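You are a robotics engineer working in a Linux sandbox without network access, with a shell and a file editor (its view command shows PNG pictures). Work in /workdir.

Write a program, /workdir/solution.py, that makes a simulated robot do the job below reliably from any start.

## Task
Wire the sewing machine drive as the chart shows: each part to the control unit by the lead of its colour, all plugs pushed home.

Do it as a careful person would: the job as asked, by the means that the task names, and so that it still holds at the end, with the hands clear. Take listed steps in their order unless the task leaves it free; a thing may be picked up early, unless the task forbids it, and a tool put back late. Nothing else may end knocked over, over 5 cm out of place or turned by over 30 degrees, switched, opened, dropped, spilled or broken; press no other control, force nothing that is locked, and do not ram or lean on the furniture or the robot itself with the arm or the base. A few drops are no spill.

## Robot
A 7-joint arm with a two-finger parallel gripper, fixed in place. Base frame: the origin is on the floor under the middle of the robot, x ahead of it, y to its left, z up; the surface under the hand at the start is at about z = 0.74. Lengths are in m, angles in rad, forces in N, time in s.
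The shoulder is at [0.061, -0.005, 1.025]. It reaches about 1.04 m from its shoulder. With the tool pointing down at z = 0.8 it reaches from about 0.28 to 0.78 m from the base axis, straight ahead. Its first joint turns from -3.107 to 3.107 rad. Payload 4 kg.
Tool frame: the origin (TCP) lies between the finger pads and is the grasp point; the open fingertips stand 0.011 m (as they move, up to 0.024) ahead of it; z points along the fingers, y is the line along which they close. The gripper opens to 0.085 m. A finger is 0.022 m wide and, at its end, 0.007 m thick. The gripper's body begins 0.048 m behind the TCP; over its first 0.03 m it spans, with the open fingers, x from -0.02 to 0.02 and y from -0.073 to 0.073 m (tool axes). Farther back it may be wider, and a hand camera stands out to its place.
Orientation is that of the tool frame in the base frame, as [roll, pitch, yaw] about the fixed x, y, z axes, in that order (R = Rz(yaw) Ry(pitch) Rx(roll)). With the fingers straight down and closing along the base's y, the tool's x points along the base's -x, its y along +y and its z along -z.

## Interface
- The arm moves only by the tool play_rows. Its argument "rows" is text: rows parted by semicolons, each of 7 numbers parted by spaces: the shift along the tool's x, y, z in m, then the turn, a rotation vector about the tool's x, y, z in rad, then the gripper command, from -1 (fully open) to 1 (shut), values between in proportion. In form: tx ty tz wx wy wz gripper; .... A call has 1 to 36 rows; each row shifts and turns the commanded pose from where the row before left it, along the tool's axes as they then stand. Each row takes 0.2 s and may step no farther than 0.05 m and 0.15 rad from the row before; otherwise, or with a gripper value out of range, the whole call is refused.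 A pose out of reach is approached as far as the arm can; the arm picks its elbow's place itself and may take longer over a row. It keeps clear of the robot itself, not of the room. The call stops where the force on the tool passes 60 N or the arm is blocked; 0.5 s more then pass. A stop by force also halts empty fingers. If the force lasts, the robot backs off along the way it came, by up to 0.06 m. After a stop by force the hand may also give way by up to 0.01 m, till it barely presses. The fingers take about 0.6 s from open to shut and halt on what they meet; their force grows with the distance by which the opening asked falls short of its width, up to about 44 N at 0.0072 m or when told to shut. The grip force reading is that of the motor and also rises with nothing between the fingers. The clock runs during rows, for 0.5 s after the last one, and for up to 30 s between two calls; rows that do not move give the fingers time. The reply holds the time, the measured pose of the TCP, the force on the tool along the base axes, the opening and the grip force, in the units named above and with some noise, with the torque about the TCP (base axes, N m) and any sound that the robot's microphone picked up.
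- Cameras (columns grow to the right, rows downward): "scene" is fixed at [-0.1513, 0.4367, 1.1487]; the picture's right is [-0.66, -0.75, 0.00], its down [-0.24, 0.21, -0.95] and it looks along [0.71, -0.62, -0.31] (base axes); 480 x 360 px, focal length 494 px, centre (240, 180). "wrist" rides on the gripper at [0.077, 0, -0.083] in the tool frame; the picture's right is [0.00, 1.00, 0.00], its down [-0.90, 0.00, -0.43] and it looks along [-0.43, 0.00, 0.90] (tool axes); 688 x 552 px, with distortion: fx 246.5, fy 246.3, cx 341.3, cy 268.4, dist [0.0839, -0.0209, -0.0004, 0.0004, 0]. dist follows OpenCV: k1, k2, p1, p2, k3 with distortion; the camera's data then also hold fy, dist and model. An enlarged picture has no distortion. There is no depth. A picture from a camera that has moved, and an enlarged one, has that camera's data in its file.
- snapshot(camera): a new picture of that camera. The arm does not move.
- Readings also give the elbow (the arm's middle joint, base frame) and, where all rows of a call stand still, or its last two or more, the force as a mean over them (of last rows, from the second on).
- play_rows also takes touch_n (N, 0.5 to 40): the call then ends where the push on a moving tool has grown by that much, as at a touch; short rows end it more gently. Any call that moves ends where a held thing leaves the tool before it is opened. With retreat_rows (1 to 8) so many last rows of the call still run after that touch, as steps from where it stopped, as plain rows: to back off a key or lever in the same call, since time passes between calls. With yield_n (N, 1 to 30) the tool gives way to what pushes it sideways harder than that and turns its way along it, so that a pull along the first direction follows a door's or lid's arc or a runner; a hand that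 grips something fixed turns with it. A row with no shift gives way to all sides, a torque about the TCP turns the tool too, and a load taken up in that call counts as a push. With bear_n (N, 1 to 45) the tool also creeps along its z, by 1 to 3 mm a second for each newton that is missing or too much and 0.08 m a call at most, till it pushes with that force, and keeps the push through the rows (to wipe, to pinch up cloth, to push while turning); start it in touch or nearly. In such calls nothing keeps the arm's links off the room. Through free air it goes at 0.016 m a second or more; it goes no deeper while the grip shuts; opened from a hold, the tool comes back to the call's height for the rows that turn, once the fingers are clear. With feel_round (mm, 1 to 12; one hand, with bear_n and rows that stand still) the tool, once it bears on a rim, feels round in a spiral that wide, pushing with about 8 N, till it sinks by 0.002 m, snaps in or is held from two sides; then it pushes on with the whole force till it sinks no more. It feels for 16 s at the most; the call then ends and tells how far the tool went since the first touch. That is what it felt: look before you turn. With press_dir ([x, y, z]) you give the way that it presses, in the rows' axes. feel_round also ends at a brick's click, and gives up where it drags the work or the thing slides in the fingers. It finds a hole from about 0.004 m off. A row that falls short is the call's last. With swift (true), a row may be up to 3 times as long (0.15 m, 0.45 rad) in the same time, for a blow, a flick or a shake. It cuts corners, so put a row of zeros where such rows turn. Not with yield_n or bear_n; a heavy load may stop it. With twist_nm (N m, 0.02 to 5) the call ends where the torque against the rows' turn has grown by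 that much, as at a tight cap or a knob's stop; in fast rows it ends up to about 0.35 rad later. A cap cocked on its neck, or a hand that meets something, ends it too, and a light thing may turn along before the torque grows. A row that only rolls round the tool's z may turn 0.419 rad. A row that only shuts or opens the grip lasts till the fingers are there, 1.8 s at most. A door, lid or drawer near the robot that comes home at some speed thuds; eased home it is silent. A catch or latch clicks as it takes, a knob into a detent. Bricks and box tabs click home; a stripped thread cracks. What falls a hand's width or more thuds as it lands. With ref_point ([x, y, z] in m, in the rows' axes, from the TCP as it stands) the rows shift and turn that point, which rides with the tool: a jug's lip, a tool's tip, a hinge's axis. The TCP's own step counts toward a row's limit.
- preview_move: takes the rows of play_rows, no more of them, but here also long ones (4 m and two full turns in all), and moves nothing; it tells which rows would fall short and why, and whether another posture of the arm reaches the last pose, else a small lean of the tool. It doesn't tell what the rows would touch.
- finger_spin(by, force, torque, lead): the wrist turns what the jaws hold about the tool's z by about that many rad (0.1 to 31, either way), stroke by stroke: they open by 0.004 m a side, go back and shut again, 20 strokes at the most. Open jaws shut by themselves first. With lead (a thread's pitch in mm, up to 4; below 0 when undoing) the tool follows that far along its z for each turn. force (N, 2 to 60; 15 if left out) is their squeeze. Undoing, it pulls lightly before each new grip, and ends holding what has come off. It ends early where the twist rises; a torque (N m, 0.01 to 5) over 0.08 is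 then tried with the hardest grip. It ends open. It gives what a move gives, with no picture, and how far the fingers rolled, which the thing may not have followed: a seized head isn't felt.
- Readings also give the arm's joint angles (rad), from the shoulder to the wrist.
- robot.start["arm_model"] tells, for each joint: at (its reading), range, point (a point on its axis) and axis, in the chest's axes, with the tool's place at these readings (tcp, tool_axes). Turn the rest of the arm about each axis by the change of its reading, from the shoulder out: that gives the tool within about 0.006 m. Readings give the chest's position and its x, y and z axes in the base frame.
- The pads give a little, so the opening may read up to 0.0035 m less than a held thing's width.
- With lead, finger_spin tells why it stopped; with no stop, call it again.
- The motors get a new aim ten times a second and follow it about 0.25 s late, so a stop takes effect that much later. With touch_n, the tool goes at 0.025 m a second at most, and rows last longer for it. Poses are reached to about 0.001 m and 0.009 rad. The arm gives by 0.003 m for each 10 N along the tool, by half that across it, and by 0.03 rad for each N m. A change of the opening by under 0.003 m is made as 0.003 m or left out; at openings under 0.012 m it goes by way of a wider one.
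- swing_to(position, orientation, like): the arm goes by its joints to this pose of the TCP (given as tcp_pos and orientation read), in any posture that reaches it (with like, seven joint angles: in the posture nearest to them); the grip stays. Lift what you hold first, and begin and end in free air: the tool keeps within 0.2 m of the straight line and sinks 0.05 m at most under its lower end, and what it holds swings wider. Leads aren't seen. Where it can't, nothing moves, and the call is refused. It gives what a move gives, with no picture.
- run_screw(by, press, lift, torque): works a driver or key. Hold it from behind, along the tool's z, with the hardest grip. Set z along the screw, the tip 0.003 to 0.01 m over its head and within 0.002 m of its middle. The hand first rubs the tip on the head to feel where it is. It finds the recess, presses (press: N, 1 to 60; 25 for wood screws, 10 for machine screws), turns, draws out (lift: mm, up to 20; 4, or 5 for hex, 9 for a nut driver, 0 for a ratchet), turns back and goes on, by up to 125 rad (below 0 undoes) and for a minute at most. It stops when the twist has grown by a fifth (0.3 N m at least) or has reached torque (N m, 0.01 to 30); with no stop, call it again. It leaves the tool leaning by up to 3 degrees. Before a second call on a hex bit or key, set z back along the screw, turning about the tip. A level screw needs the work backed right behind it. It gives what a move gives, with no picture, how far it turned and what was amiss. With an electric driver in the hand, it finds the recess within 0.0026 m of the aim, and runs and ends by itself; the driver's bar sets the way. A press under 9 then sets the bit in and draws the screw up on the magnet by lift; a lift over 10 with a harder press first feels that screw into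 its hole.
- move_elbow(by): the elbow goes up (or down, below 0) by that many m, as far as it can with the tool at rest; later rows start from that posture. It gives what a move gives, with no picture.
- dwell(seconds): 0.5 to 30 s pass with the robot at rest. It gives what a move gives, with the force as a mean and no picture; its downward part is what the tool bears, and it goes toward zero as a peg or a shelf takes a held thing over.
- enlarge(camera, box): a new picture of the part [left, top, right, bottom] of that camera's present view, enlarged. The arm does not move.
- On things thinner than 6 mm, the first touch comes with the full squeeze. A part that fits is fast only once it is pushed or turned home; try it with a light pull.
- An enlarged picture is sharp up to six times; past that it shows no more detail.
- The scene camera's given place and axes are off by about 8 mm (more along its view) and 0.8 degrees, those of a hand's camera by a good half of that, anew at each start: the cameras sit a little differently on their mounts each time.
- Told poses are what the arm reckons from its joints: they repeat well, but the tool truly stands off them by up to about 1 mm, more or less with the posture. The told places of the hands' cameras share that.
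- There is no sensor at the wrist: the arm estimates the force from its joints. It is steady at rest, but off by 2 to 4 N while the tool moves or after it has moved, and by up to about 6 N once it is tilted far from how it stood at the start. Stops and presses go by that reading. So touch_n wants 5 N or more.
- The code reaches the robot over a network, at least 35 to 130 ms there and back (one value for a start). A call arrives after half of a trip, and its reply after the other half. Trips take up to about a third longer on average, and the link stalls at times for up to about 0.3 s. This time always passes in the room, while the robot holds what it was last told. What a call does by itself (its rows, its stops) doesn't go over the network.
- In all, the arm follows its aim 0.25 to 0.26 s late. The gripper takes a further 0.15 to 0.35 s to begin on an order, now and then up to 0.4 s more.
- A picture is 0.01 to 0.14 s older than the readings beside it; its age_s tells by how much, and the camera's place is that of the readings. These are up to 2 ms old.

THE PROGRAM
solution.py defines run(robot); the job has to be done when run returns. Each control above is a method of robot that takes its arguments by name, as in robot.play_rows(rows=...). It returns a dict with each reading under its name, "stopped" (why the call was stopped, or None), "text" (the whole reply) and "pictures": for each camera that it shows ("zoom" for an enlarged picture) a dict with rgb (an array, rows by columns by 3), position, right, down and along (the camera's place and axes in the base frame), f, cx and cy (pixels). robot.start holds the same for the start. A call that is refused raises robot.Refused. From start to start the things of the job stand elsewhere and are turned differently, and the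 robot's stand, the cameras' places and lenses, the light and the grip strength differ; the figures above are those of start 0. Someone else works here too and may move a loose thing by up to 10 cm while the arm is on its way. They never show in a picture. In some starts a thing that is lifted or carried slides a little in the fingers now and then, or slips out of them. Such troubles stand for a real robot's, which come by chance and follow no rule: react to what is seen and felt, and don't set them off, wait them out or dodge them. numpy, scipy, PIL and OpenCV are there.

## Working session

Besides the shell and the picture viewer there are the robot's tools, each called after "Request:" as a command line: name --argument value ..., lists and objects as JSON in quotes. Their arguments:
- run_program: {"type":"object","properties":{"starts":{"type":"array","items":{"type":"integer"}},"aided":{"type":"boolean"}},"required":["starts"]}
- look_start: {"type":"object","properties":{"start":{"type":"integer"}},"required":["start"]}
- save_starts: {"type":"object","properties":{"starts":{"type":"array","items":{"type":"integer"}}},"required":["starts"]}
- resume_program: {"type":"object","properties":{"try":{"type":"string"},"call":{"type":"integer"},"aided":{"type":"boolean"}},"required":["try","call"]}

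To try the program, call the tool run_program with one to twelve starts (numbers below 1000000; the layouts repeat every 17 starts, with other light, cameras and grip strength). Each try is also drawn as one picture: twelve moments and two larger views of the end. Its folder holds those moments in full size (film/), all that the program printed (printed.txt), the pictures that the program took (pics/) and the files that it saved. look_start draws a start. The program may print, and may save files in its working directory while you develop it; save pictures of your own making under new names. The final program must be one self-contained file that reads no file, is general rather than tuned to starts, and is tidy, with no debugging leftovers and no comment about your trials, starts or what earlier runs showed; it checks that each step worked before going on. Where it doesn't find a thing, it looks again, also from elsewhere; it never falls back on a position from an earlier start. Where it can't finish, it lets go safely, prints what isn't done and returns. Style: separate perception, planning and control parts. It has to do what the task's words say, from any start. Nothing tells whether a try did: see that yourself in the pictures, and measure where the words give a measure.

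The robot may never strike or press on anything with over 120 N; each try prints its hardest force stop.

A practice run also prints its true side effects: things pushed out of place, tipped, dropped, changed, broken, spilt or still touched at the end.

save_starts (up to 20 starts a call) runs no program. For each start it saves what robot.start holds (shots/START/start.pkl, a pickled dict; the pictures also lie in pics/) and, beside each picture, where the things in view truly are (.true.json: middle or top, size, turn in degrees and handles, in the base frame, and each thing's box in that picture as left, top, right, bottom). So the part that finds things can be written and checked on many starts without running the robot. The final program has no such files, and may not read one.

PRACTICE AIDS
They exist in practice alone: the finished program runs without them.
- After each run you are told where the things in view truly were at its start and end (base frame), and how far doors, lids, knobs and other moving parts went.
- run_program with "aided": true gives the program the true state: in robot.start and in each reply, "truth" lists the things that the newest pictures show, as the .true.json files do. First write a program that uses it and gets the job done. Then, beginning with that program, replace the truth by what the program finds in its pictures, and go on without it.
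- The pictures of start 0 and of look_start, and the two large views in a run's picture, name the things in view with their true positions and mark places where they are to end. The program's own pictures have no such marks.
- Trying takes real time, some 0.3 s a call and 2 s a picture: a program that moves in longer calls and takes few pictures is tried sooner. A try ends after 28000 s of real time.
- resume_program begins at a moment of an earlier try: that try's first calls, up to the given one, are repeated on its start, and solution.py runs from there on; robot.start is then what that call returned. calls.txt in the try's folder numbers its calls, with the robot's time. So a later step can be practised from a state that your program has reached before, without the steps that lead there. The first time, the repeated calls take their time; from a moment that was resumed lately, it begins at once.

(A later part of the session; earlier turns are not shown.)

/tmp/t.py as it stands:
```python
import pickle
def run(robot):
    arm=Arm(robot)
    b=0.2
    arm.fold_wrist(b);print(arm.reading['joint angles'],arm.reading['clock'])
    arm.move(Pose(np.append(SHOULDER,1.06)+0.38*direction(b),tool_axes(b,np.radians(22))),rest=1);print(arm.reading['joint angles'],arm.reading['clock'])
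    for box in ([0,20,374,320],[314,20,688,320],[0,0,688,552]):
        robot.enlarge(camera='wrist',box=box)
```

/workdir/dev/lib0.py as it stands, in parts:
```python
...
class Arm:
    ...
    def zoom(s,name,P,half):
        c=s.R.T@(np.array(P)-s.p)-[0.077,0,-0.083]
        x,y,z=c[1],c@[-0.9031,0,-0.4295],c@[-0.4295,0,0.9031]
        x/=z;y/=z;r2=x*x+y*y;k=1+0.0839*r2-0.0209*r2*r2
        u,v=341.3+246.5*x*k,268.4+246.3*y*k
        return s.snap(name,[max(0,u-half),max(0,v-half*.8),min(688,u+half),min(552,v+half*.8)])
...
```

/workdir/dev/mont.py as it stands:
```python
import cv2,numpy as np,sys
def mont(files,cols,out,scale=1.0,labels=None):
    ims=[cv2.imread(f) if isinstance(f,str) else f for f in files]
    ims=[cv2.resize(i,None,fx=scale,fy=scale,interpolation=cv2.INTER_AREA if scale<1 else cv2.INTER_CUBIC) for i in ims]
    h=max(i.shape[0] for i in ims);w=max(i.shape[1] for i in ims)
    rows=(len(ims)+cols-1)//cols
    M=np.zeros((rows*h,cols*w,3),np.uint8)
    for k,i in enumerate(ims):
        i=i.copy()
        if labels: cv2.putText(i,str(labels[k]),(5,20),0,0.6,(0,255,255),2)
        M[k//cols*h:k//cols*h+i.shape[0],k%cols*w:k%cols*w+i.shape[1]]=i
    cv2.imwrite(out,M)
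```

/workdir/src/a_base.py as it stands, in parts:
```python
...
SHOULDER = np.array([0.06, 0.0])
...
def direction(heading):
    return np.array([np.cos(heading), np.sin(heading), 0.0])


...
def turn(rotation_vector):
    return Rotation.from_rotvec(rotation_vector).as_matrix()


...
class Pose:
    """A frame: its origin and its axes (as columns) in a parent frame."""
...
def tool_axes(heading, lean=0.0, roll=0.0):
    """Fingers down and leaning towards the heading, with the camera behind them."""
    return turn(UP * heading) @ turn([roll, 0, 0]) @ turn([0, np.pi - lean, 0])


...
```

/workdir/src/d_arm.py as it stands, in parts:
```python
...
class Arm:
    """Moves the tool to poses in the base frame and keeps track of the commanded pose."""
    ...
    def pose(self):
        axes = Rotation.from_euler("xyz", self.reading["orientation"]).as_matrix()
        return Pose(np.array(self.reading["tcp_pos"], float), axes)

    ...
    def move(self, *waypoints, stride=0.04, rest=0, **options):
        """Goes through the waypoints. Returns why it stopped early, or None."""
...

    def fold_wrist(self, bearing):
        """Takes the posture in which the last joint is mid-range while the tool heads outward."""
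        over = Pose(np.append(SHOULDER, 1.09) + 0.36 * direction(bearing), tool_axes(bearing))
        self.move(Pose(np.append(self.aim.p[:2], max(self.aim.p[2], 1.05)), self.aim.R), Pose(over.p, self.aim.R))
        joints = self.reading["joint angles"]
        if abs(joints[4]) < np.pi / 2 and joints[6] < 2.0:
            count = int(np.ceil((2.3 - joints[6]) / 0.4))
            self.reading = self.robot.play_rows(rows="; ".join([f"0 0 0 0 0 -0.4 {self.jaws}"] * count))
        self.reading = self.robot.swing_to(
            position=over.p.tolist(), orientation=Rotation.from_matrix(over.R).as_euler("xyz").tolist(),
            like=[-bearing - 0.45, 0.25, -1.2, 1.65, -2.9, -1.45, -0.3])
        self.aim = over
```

Request:
run_program --starts '[1,8]'

```text
start 1: the program crashed; ended at 9 s after 3 calls; force stops 0; side effects: none; picture: runs/013_start1/film.png
truly, at the start (base frame, m): green lead middle [0.473, -0.532, 0.744]; green plug middle [0.448, -0.388, 0.746], turned 0.0 degrees; green plug middle [0.503, -0.396, 0.747], turned 2.0 degrees; blue lead middle [0.305, -0.31, 0.743]; blue plug middle [0.31, -0.168, 0.746], turned -12.0 degrees; blue plug middle [0.355, -0.177, 0.746], turned -12.0 degrees; yellow lead middle [0.304, 0.168, 0.743]; yellow plug middle [0.348, 0.033, 0.746], turned -152.0 degrees; yellow plug middle [0.388, 0.055, 0.746], turned -152.0 degrees; white lead middle [0.46, 0.015, 0.743]; white plug middle [0.483, -0.125, 0.746], turned -154.0 degrees; white plug middle [0.524, -0.105, 0.746], turned -154.0 degrees; red lead middle [0.493, -0.384, 0.743]; red plug middle [0.461, -0.249, 0.746], turned 3.0 degrees; red plug middle [0.507, -0.244, 0.746], turned 3.0 degrees
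truly, at the end (base frame, m): green lead middle [0.473, -0.532, 0.744]; green plug middle [0.448, -0.388, 0.746], turned 0.0 degrees; green plug middle [0.503, -0.396, 0.747], turned 2.0 degrees; blue lead middle [0.305, -0.31, 0.743]; blue plug middle [0.31, -0.168, 0.746], turned -12.0 degrees; blue plug middle [0.355, -0.177, 0.746], turned -12.0 degrees; yellow lead middle [0.304, 0.168, 0.743]; yellow plug middle [0.348, 0.033, 0.746], turned -152.0 degrees; yellow plug middle [0.388, 0.055, 0.746], turned -152.0 degrees; white lead middle [0.46, 0.015, 0.743]; white plug middle [0.483, -0.125, 0.746], turned -154.0 degrees; white plug middle [0.524, -0.105, 0.746], turned -154.0 degrees; red lead middle [0.493, -0.384, 0.743]; red plug middle [0.461, -0.249, 0.746], turned 3.0 degrees; red plug middle [0.507, -0.244, 0.746], turned 3.0 degrees
Traceback (most recent call last):
  File "solution.py", line 204, in run
    arm.fold_wrist(b);print(arm.reading['joint angles'],arm.reading['clock'])
    ~~~~~~~~~~~~~~^^^
  File "solution.py", line 196, in fold_wrist
    self.reading = self.robot.swing_to(
                   ~~~~~~~~~~~~~~~~~~~^
Refused: it found no way there; nothing moved

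start 8: the program crashed; ended at 8 s after 3 calls; force stops 0; side effects: none; picture: runs/013_start8/film.png
truly, at the start (base frame, m): green lead middle [0.702, 0.034, 0.743]; green plug middle [0.568, 0.079, 0.746], turned 62.0 degrees; green plug middle [0.59, 0.12, 0.746], turned 62.0 degrees; blue lead middle [0.484, 0.094, 0.743]; blue plug middle [0.365, 0.172, 0.746], turned 47.0 degrees; blue plug middle [0.396, 0.206, 0.746], turned 47.0 degrees; yellow lead middle [0.344, 0.323, 0.743]; yellow plug middle [0.43, 0.238, 0.746], turned -154.0 degrees; yellow plug middle [0.471, 0.258, 0.746], turned -154.0 degrees; white lead middle [0.233, 0.444, 0.743]; white plug middle [0.336, 0.349, 0.746], turned -123.0 degrees; white plug middle [0.361, 0.388, 0.746], turned -123.0 degrees; red lead middle [0.57, 0.077, 0.747]; red plug middle [0.515, 0.204, 0.746], turned 13.0 degrees; red plug middle [0.56, 0.214, 0.746], turned 13.0 degrees
truly, at the end (base frame, m): green lead middle [0.702, 0.034, 0.743]; green plug middle [0.568, 0.079, 0.746], turned 62.0 degrees; green plug middle [0.59, 0.12, 0.746], turned 62.0 degrees; blue lead middle [0.484, 0.094, 0.743]; blue plug middle [0.365, 0.172, 0.746], turned 47.0 degrees; blue plug middle [0.396, 0.206, 0.746], turned 47.0 degrees; yellow lead middle [0.344, 0.323, 0.743]; yellow plug middle [0.43, 0.238, 0.746], turned -154.0 degrees; yellow plug middle [0.471, 0.258, 0.746], turned -154.0 degrees; white lead middle [0.233, 0.444, 0.743]; white plug middle [0.336, 0.349, 0.746], turned -123.0 degrees; white plug middle [0.361, 0.388, 0.746], turned -123.0 degrees; red lead middle [0.57, 0.077, 0.747]; red plug middle [0.515, 0.204, 0.746], turned 13.0 degrees; red plug middle [0.56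, 0.214, 0.746], turned 13.0 degrees
Traceback (most recent call last):
  File "solution.py", line 204, in run
    arm.fold_wrist(b);print(arm.reading['joint angles'],arm.reading['clock'])
    ~~~~~~~~~~~~~~^^^
  File "solution.py", line 196, in fold_wrist
    self.reading = self.robot.swing_to(
                   ~~~~~~~~~~~~~~~~~~~^
Refused: it found no way there; nothing moved
```

```bash
cd /workdir; cat > /tmp/t2.py <<'E'
def run(robot):
    arm=Arm(robot)
    b=0.2
    J=lambda n:print(n,arm.reading['joint angles'],arm.reading['elbow'],arm.reading['orientation'],arm.reading['clock'])
    J('start')
    try: arm.fold_wrist(b)
    except robot.Refused as e: print(e)
    J('rolled')
    over = Pose(np.append(SHOULDER, 1.09) + 0.36 * direction(b), tool_axes(b))
    def sw(like,pose=over):
        try:
            arm.reading=robot.swing_to(position=pose.p.tolist(), orientation=Rotation.from_matrix(pose.R).as_euler("xyz").tolist(),like=like);J('swung %s'%like);return True
        except robot.Refused as e: print(like,e)
    sw([-b-0.45,0.25,-1.2,1.65,0.25,1.45,2.6])
    sw([-b-0.45,0.25,-1.2,1.65,-2.9,-1.45,-0.3])
E
cat src/a_base.py src/d_arm.py /tmp/t2.py > solution.py
```

```text
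(no output)
```

Request:
run_program --starts '[1]'

```text
start 1: the program ran to its end; ended at 13 s after 5 calls; force stops 0; side effects: none; picture: runs/014_start1/film.png
truly, at the start (base frame, m): green lead middle [0.473, -0.532, 0.744]; green plug middle [0.448, -0.388, 0.746], turned 0.0 degrees; green plug middle [0.503, -0.396, 0.747], turned 2.0 degrees; blue lead middle [0.305, -0.31, 0.743]; blue plug middle [0.31, -0.168, 0.746], turned -12.0 degrees; blue plug middle [0.355, -0.177, 0.746], turned -12.0 degrees; yellow lead middle [0.304, 0.168, 0.743]; yellow plug middle [0.348, 0.033, 0.746], turned -152.0 degrees; yellow plug middle [0.388, 0.055, 0.746], turned -152.0 degrees; white lead middle [0.46, 0.015, 0.743]; white plug middle [0.483, -0.125, 0.746], turned -154.0 degrees; white plug middle [0.524, -0.105, 0.746], turned -154.0 degrees; red lead middle [0.493, -0.384, 0.743]; red plug middle [0.461, -0.249, 0.746], turned 3.0 degrees; red plug middle [0.507, -0.244, 0.746], turned 3.0 degrees
truly, at the end (base frame, m): green lead middle [0.473, -0.532, 0.744]; green plug middle [0.448, -0.388, 0.746], turned 0.0 degrees; green plug middle [0.503, -0.396, 0.747], turned 2.0 degrees; blue lead middle [0.305, -0.31, 0.743]; blue plug middle [0.31, -0.168, 0.746], turned -12.0 degrees; blue plug middle [0.355, -0.177, 0.746], turned -12.0 degrees; yellow lead middle [0.304, 0.168, 0.743]; yellow plug middle [0.348, 0.033, 0.746], turned -152.0 degrees; yellow plug middle [0.388, 0.055, 0.746], turned -152.0 degrees; white lead middle [0.46, 0.015, 0.743]; white plug middle [0.483, -0.125, 0.746], turned -154.0 degrees; white plug middle [0.524, -0.105, 0.746], turned -154.0 degrees; red lead middle [0.493, -0.384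, 0.743]; red plug middle [0.461, -0.249, 0.746], turned 3.0 degrees; red plug middle [0.507, -0.244, 0.746], turned 3.0 degrees
start [-0.387, 0.241, 0.44, 1.386, -0.103, 1.536, -2.323] [0.1531, -0.0451, 1.433] [-3.141, 0.0, 3.14] 0.0
it found no way there; nothing moved
rolled [-0.784, 0.6, -1.684, 1.567, 0.6, 1.635, 1.581] [0.216, -0.173, 1.3759] [3.14, 0.004, 2.461] 9.4
swung [-0.65, 0.25, -1.2, 1.65, 0.25, 1.45, 2.6] [-0.801, 0.408, -1.438, 1.573, 0.407, 1.513, 2.693] [0.1639, -0.1239, 1.4129] [3.14, 0.003, -2.943] 13.4
[-0.65, 0.25, -1.2, 1.65, -2.9, -1.45, -0.3] it found no way there; nothing moved
```

```bash
cd /workdir; python - <<'E'
s=open('src/d_arm.py').read()
i=s.index('    def fold_wrist')
s=s[:i]+'''    def _swing(self, joints):
        start = self.robot.start
        model = start["arm_model"]
        pose = Pose(np.array(model["tcp"]), np.array(model["tool_axes"]).T)
        for point, axis, at, angle in reversed(list(zip(model["point"], model["axis"], model["at"], joints))):
            rotation = turn(np.array(axis) * (angle - at))
            pose = Pose(point + rotation @ (pose.p - point), rotation @ pose.R)
        pose = Pose(np.array(start["chest position"]), np.array(start["chest axes"]).T) @ pose
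        self.reading = self.robot.swing_to(
            position=pose.p.tolist(), orientation=Rotation.from_matrix(pose.R).as_euler("xyz").tolist(),
            like=[float(angle) for angle in joints])
        self.aim = self.pose

    def fold_wrist(self, bearing):
        """Takes the posture whose last joint is mid-range while the tool heads away from the robot.

        The wrist is turned over while it is straight, high above the table.
        """
        self.move(Pose(np.append(self.aim.p[:2], max(self.aim.p[2], 1.05)), self.aim.R),
                  Pose(np.append(SHOULDER, 1.09) + 0.36 * direction(bearing), self.aim.R))
        joints = np.array(self.reading["joint angles"])
        joints[5] = np.copysign(0.1, joints[5])
        self._swing(joints)
        for bend in (-0.1, -1.46):
            self._swing([-bearing - 0.48, 0.27, -1.14, 1.57, -2.9, bend, -0.26])
'''
open('src/d_arm.py','w').write(s)
E
cat src/a_base.py src/d_arm.py /tmp/t.py > solution.py
```

```text
(no output)
```

Request:
run_program --starts '[1,8,11,28]'

```text
start 1: the program ran to its end; ended at 25 s after 8 calls; force stops 0; side effects: none; picture: runs/015_start1/film.png
truly, at the start (base frame, m): green lead middle [0.473, -0.532, 0.744]; green plug middle [0.448, -0.388, 0.746], turned 0.0 degrees; green plug middle [0.503, -0.396, 0.747], turned 2.0 degrees; blue lead middle [0.305, -0.31, 0.743]; blue plug middle [0.31, -0.168, 0.746], turned -12.0 degrees; blue plug middle [0.355, -0.177, 0.746], turned -12.0 degrees; yellow lead middle [0.304, 0.168, 0.743]; yellow plug middle [0.348, 0.033, 0.746], turned -152.0 degrees; yellow plug middle [0.388, 0.055, 0.746], turned -152.0 degrees; white lead middle [0.46, 0.015, 0.743]; white plug middle [0.483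, -0.125, 0.746], turned -154.0 degrees; white plug middle [0.524, -0.105, 0.746], turned -154.0 degrees; red lead middle [0.493, -0.384, 0.743]; red plug middle [0.461, -0.249, 0.746], turned 3.0 degrees; red plug middle [0.507, -0.244, 0.746], turned 3.0 degrees
truly, at the end (base frame, m): green lead middle [0.473, -0.532, 0.744]; green plug middle [0.448, -0.388, 0.746], turned 0.0 degrees; green plug middle [0.503, -0.396, 0.747], turned 2.0 degrees; blue lead middle [0.305, -0.31, 0.743]; blue plug middle [0.31, -0.168, 0.746], turned -12.0 degrees; blue plug middle [0.355, -0.177, 0.746], turned -12.0 degrees; yellow lead middle [0.304, 0.168, 0.743]; yellow plug middle [0.348, 0.033, 0.746], turned -152.0 degrees; yellow plug middle [0.388, 0.055, 0.746], turned -152.0 degrees; white lead middle [0.46, 0.015, 0.743]; white plug middle [0.483, -0.125, 0.746], turned -154.0 degrees; white plug middle [0.524, -0.105, 0.746], turned -154.0 degrees; red lead middle [0.493, -0.384, 0.743]; red plug middle [0.461, -0.249, 0.746], turned 3.0 degrees; red plug middle [0.507, -0.244, 0.746], turned 3.0 degrees
[-0.677, 0.269, -1.131, 1.569, -2.906, -1.461, -0.257] 22.1
[-1.669, 0.157, -1.976, 1.944, -2.913, -0.885, -0.195] 24.3

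start 8: the program ran to its end; ended at 23 s after 8 calls; force stops 0; side effects: none; picture: runs/015_start8/film.png
truly, at the start (base frame, m): green lead middle [0.702, 0.034, 0.743]; green plug middle [0.568, 0.079, 0.746], turned 62.0 degrees; green plug middle [0.59, 0.12, 0.746], turned 62.0 degrees; blue lead middle [0.484, 0.094, 0.743]; blue plug middle [0.365, 0.172, 0.746], turned 47.0 degrees; blue plug middle [0.396, 0.206, 0.746], turned 47.0 degrees; yellow lead middle [0.344, 0.323, 0.743]; yellow plug middle [0.43, 0.238, 0.746], turned -154.0 degrees; yellow plug middle [0.471, 0.258, 0.746], turned -154.0 degrees; white lead middle [0.233, 0.444, 0.743]; white plug middle [0.336, 0.349, 0.746], turned -123.0 degrees; white plug middle [0.361, 0.388, 0.746], turned -123.0 degrees; red lead middle [0.57, 0.077, 0.747]; red plug middle [0.515, 0.204, 0.746], turned 13.0 degrees; red plug middle [0.56, 0.214, 0.746], turned 13.0 degrees
truly, at the end (base frame, m): green lead middle [0.702, 0.034, 0.743]; green plug middle [0.568, 0.079, 0.746], turned 62.0 degrees; green plug middle [0.59, 0.12, 0.746], turned 62.0 degrees; blue lead middle [0.484, 0.094, 0.743]; blue plug middle [0.365, 0.172, 0.746], turned 47.0 degrees; blue plug middle [0.396, 0.206, 0.746], turned 47.0 degrees; yellow lead middle [0.344, 0.323, 0.743]; yellow plug middle [0.43, 0.238, 0.746], turned -154.0 degrees; yellow plug middle [0.471, 0.258, 0.746], turned -154.0 degrees; white lead middle [0.233, 0.444, 0.743]; white plug middle [0.336, 0.349, 0.746], turned -123.0 degrees; white plug middle [0.361, 0.388, 0.746], turned -123.0 degrees; red lead middle [0.57, 0.077, 0.747]; red plug middle [0.515, 0.204, 0.746], turned 13.0 degrees; red plug middle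 [0.56, 0.214, 0.746], turned 13.0 degrees
[-0.675, 0.26, -1.124, 1.574, -2.909, -1.452, -0.25] 20.7
[-1.637, 0.166, -1.957, 1.943, -2.901, -0.892, -0.211] 23.0

start 11: the program ran to its end; ended at 25 s after 8 calls; force stops 0; side effects: none; picture: runs/015_start11/film.png
truly, at the start (base frame, m): green lead middle [0.679, -0.014, 0.743]; green plug middle [0.601, 0.104, 0.747], turned 24.0 degrees; green plug middle [0.64, 0.121, 0.746], turned 26.0 degrees; blue lead middle [0.531, 0.177, 0.743]; blue plug middle [0.407, 0.198, 0.746], turned 72.0 degrees; blue plug middle [0.422, 0.241, 0.746], turned 72.0 degrees; yellow lead middle [0.359, 0.335, 0.743]; yellow plug middle [0.484, 0.268, 0.746], turned -108.0 degrees; yellow plug middle [0.499, 0.312, 0.746], turned -108.0 degrees; white lead middle [0.381, 0.504, 0.743]; white plug middle [0.474, 0.41, 0.746], turned -141.0 degrees; white plug middle [0.502, 0.428, 0.746], turned -145.0 degrees; red lead middle [0.668, 0.149, 0.743]; red plug middle [0.565, 0.243, 0.746], turned 38.0 degrees; red plug middle [0.601, 0.271, 0.746], turned 38.0 degrees
truly, at the end (base frame, m): green lead middle [0.679, -0.014, 0.743]; green plug middle [0.601, 0.104, 0.747], turned 24.0 degrees; green plug middle [0.64, 0.121, 0.746], turned 26.0 degrees; blue lead middle [0.531, 0.177, 0.743]; blue plug middle [0.407, 0.198, 0.746], turned 72.0 degrees; blue plug middle [0.422, 0.241, 0.746], turned 72.0 degrees; yellow lead middle [0.359, 0.335, 0.743]; yellow plug middle [0.484, 0.268, 0.746], turned -108.0 degrees; yellow plug middle [0.499, 0.312, 0.746], turned -108.0 degrees; white lead middle [0.381, 0.504, 0.743]; white plug middle [0.474, 0.41, 0.746], turned -141.0 degrees; white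 plug middle [0.502, 0.428, 0.746], turned -145.0 degrees; red lead middle [0.668, 0.149, 0.743]; red plug middle [0.565, 0.243, 0.746], turned 38.0 degrees; red plug middle [0.601, 0.271, 0.746], turned 38.0 degrees
[-0.677, 0.267, -1.134, 1.571, -2.902, -1.459, -0.255] 22.2
[-1.669, 0.155, -1.977, 1.943, -2.909, -0.887, -0.199] 24.5

start 28: the program ran to its end; ended at 24 s after 8 calls; force stops 0; side effects: none; picture: runs/015_start28/film.png
truly, at the start (base frame, m): green lead middle [0.679, -0.014, 0.743]; green plug middle [0.601, 0.104, 0.747], turned 24.0 degrees; green plug middle [0.64, 0.121, 0.746], turned 26.0 degrees; blue lead middle [0.531, 0.177, 0.743]; blue plug middle [0.407, 0.198, 0.746], turned 72.0 degrees; blue plug middle [0.422, 0.241, 0.746], turned 72.0 degrees; yellow lead middle [0.359, 0.335, 0.743]; yellow plug middle [0.484, 0.268, 0.746], turned -108.0 degrees; yellow plug middle [0.499, 0.312, 0.746], turned -108.0 degrees; white lead middle [0.381, 0.504, 0.743]; white plug middle [0.474, 0.41, 0.746], turned -141.0 degrees; white plug middle [0.502, 0.428, 0.746], turned -145.0 degrees; red lead middle [0.668, 0.149, 0.743]; red plug middle [0.565, 0.243, 0.746], turned 38.0 degrees; red plug middle [0.601, 0.271, 0.746], turned 38.0 degrees
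truly, at the end (base frame, m): green lead middle [0.679, -0.014, 0.743]; green plug middle [0.601, 0.104, 0.747], turned 24.0 degrees; green plug middle [0.64, 0.121, 0.746], turned 26.0 degrees; blue lead middle [0.531, 0.177, 0.743]; blue plug middle [0.407, 0.198, 0.746], turned 72.0 degrees; blue plug middle [0.422, 0.241, 0.746], turned 72.0 degrees; yellow lead middle [0.359, 0.335, 0.743]; yellow plug middle [0.484, 0.268, 0.746], turned -108.0 degrees; yellow plug middle [0.499, 0.312, 0.746], turned -108.0 degrees; white lead middle [0.381, 0.504, 0.743]; white plug middle [0.474, 0.41, 0.746], turned -141.0 degrees; white plug middle [0.502, 0.428, 0.746], turned -145.0 degrees; red lead middle [0.668, 0.149, 0.743]; red plug middle [0.565, 0.243, 0.746], turned 38.0 degrees; red plug middle [0.601, 0.271, 0.746], turned 38.0 degrees
[-0.67, 0.264, -1.127, 1.573, -2.904, -1.456, -0.257] 21.5
[-1.648, 0.154, -1.955, 1.937, -2.916, -0.892, -0.195] 23.7
```

```bash
cd /workdir; ls runs/015_start1/pics; python - <<'E'
import sys,glob;sys.path.insert(0,'dev')
from mont import mont
fs=[]
for d in ['015_start1','015_start8','015_start28']:
    fs+=sorted(glob.glob(f'runs/{d}/pics/*zoom.png'))[:3]
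mont(fs,3,'dev/m1.png',0.8)
E
```

```text
000_scene.json
000_scene.png
000_wrist.json
000_wrist.png
009_zoom.json
009_zoom.png
010_zoom.json
010_zoom.png
011_zoom.json
011_zoom.png
```

View /workdir/dev/m1.png

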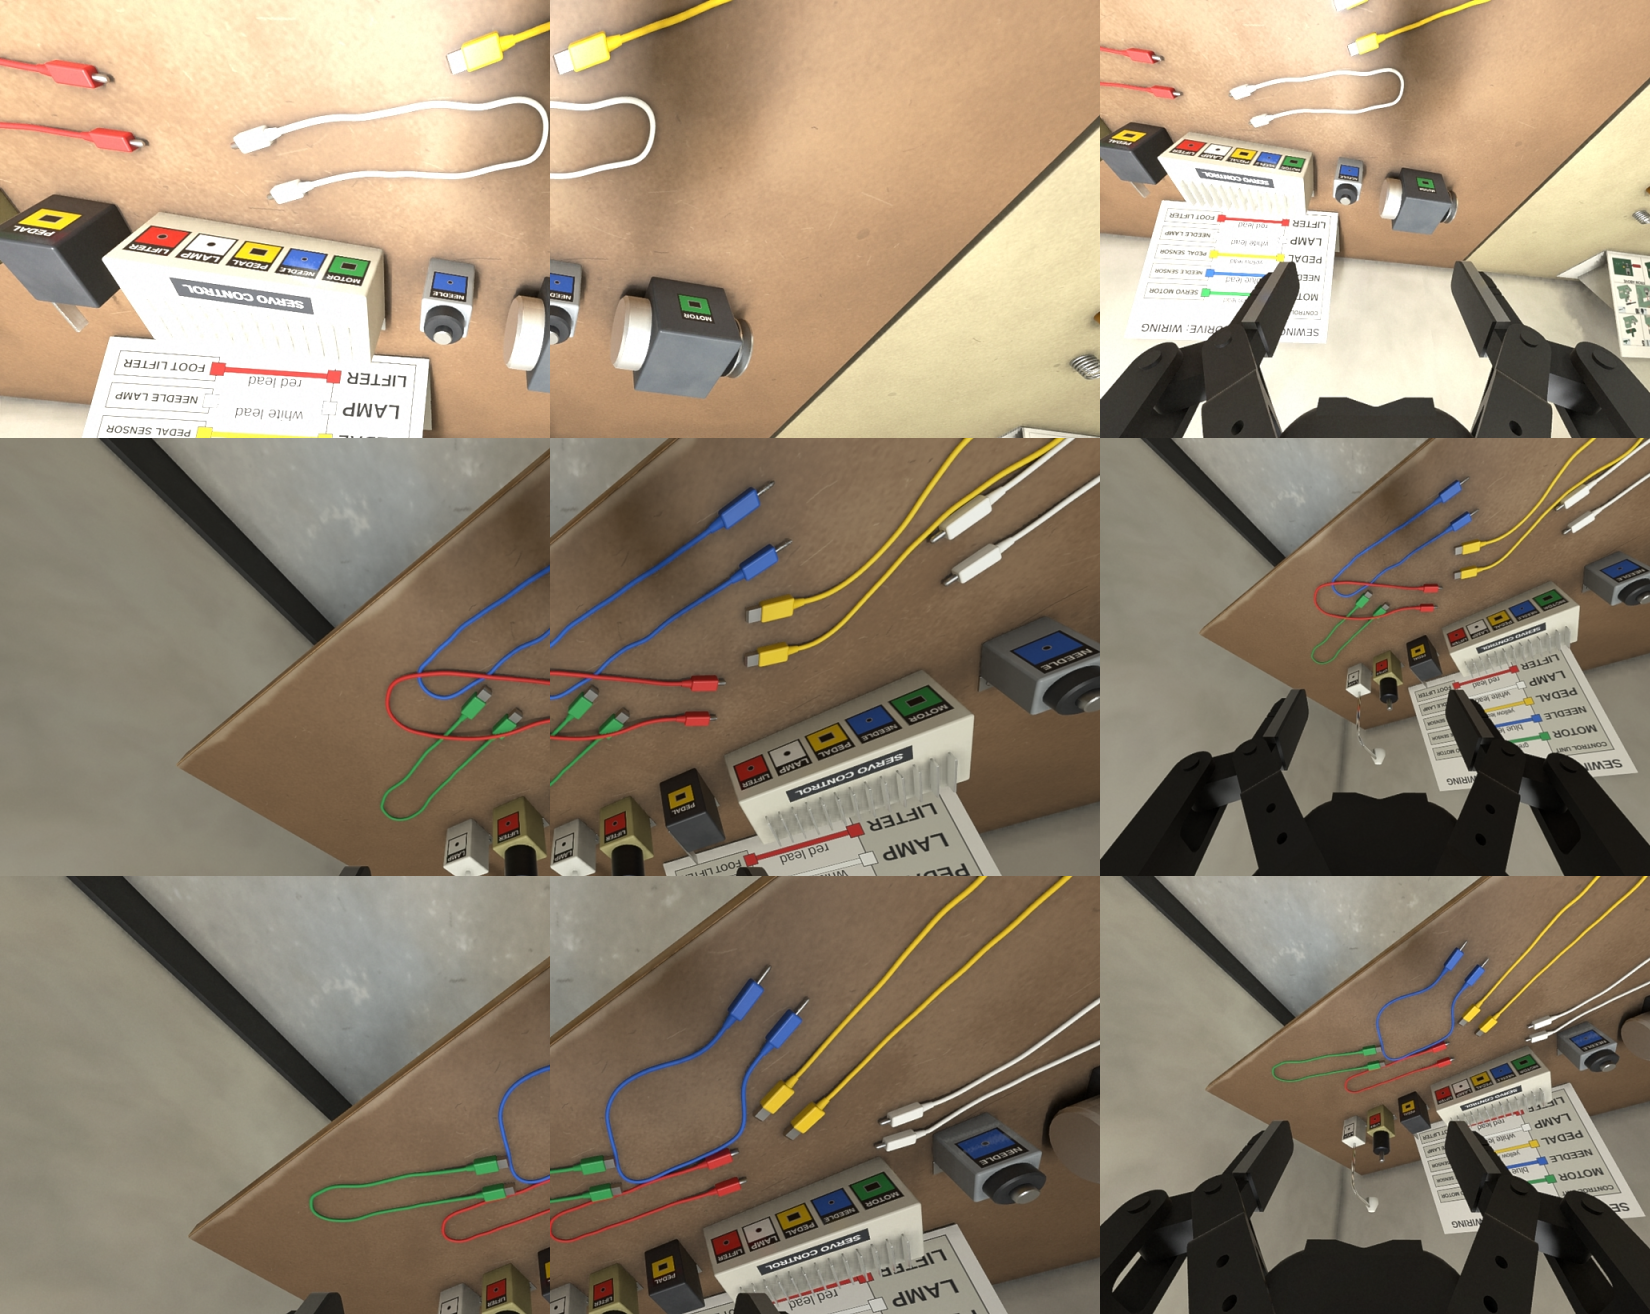

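```bash
cd /workdir; for f in runs/015_start1/pics/0{09,10,11}_zoom.json; do cat $f; echo; done; python - <<'E'
import cv2,numpy as np,glob
for d in ['015_start1','015_start8','015_start11','015_start28','012_start3','012_start13']:
  for f in sorted(glob.glob(f'runs/{d}/pics/*zoom.png'))[1:3]:
    im=cv2.imread(f)[:,:,::-1].astype(float)+1
    a=np.log(im[...,0]/im[...,1]);b=np.log(im[...,2]/im[...,1])
    m=(a>0.08)&(a<0.4)&(b<-0.08)&(b>-0.5)&(im[...,1]>50)&(im[...,0]<250)
    print(d,im.shape,m.mean().round(2),np.percentile(a[m],[5,50,95]).round(2),np.percentile(b[m],[5,50,95]).round(2),np.percentile(im[...,1][m],[5,50,95]))
E
```

```text
{"position": [0.3325, 0.0541, 1.1079], "right": [-0.1981, 0.9802, -0.0022], "down": [0.6616, 0.1354, 0.7376], "along": [0.7233, 0.1447, -0.6753], "f": 472.5, "cx": 616.3, "cy": 449.2, "age_s": 0.036}
{"position": [0.3325, 0.0541, 1.1079], "right": [-0.1981, 0.9802, -0.0022], "down": [0.6616, 0.1355, 0.7375], "along": [0.7232, 0.1447, -0.6753], "f": 472.3, "cx": 62.5, "cy": 449.2, "age_s": 0.04}
{"position": [0.3325, 0.0541, 1.1079], "right": [-0.1982, 0.9802, -0.0022], "down": [0.6616, 0.1355, 0.7375], "along": [0.7232, 0.1447, -0.6753], "f": 260.5, "cx": 341.5, "cy": 266.3, "age_s": 0.019}
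015_start1 (548, 688, 3) 0.72 [0.14 0.21 0.23] [-0.29 -0.26 -0.18] [103. 159. 189.]
015_start1 (548, 688, 3) 0.36 [0.1  0.2  0.23] [-0.29 -0.25 -0.14] [ 78. 167. 203.]
015_start8 (548, 688, 3) 0.63 [0.16 0.2  0.24] [-0.33 -0.27 -0.21] [ 68.  94. 112.]
015_start8 (548, 688, 3) 0.27 [0.14 0.21 0.24] [-0.33 -0.27 -0.2 ] [ 73. 100. 120.]
015_start11 (548, 688, 3) 0.66 [0.14 0.21 0.26] [-0.3  -0.22 -0.15] [ 73. 102. 122.]
015_start11 (548, 688, 3) 0.27 [0.12 0.22 0.26] [-0.32 -0.23 -0.14] [ 73.  99. 122.]
015_start28 (548, 688, 3) 0.65 [0.15 0.2  0.23] [-0.31 -0.25 -0.18] [ 67.  93. 107.]
015_start28 (548, 688, 3) 0.27 [0.14 0.2  0.24] [-0.31 -0.25 -0.18] [ 75. 103. 119.]
012_start3 (548, 688, 3) 0.72 [0.13 0.22 0.26] [-0.31 -0.25 -0.18] [ 92. 127. 150.]
012_start3 (548, 688, 3) 0.31 [0.11 0.22 0.27] [-0.32 -0.26 -0.16] [ 85. 116. 140.]
012_start13 (548, 688, 3) 0.59 [0.13 0.16 0.2 ] [-0.23 -0.17 -0.12] [ 86. 119. 140.]
012_start13 (548, 688, 3) 0.27 [0.12 0.16 0.21] [-0.24 -0.17 -0.12] [ 93. 125. 147.]
```

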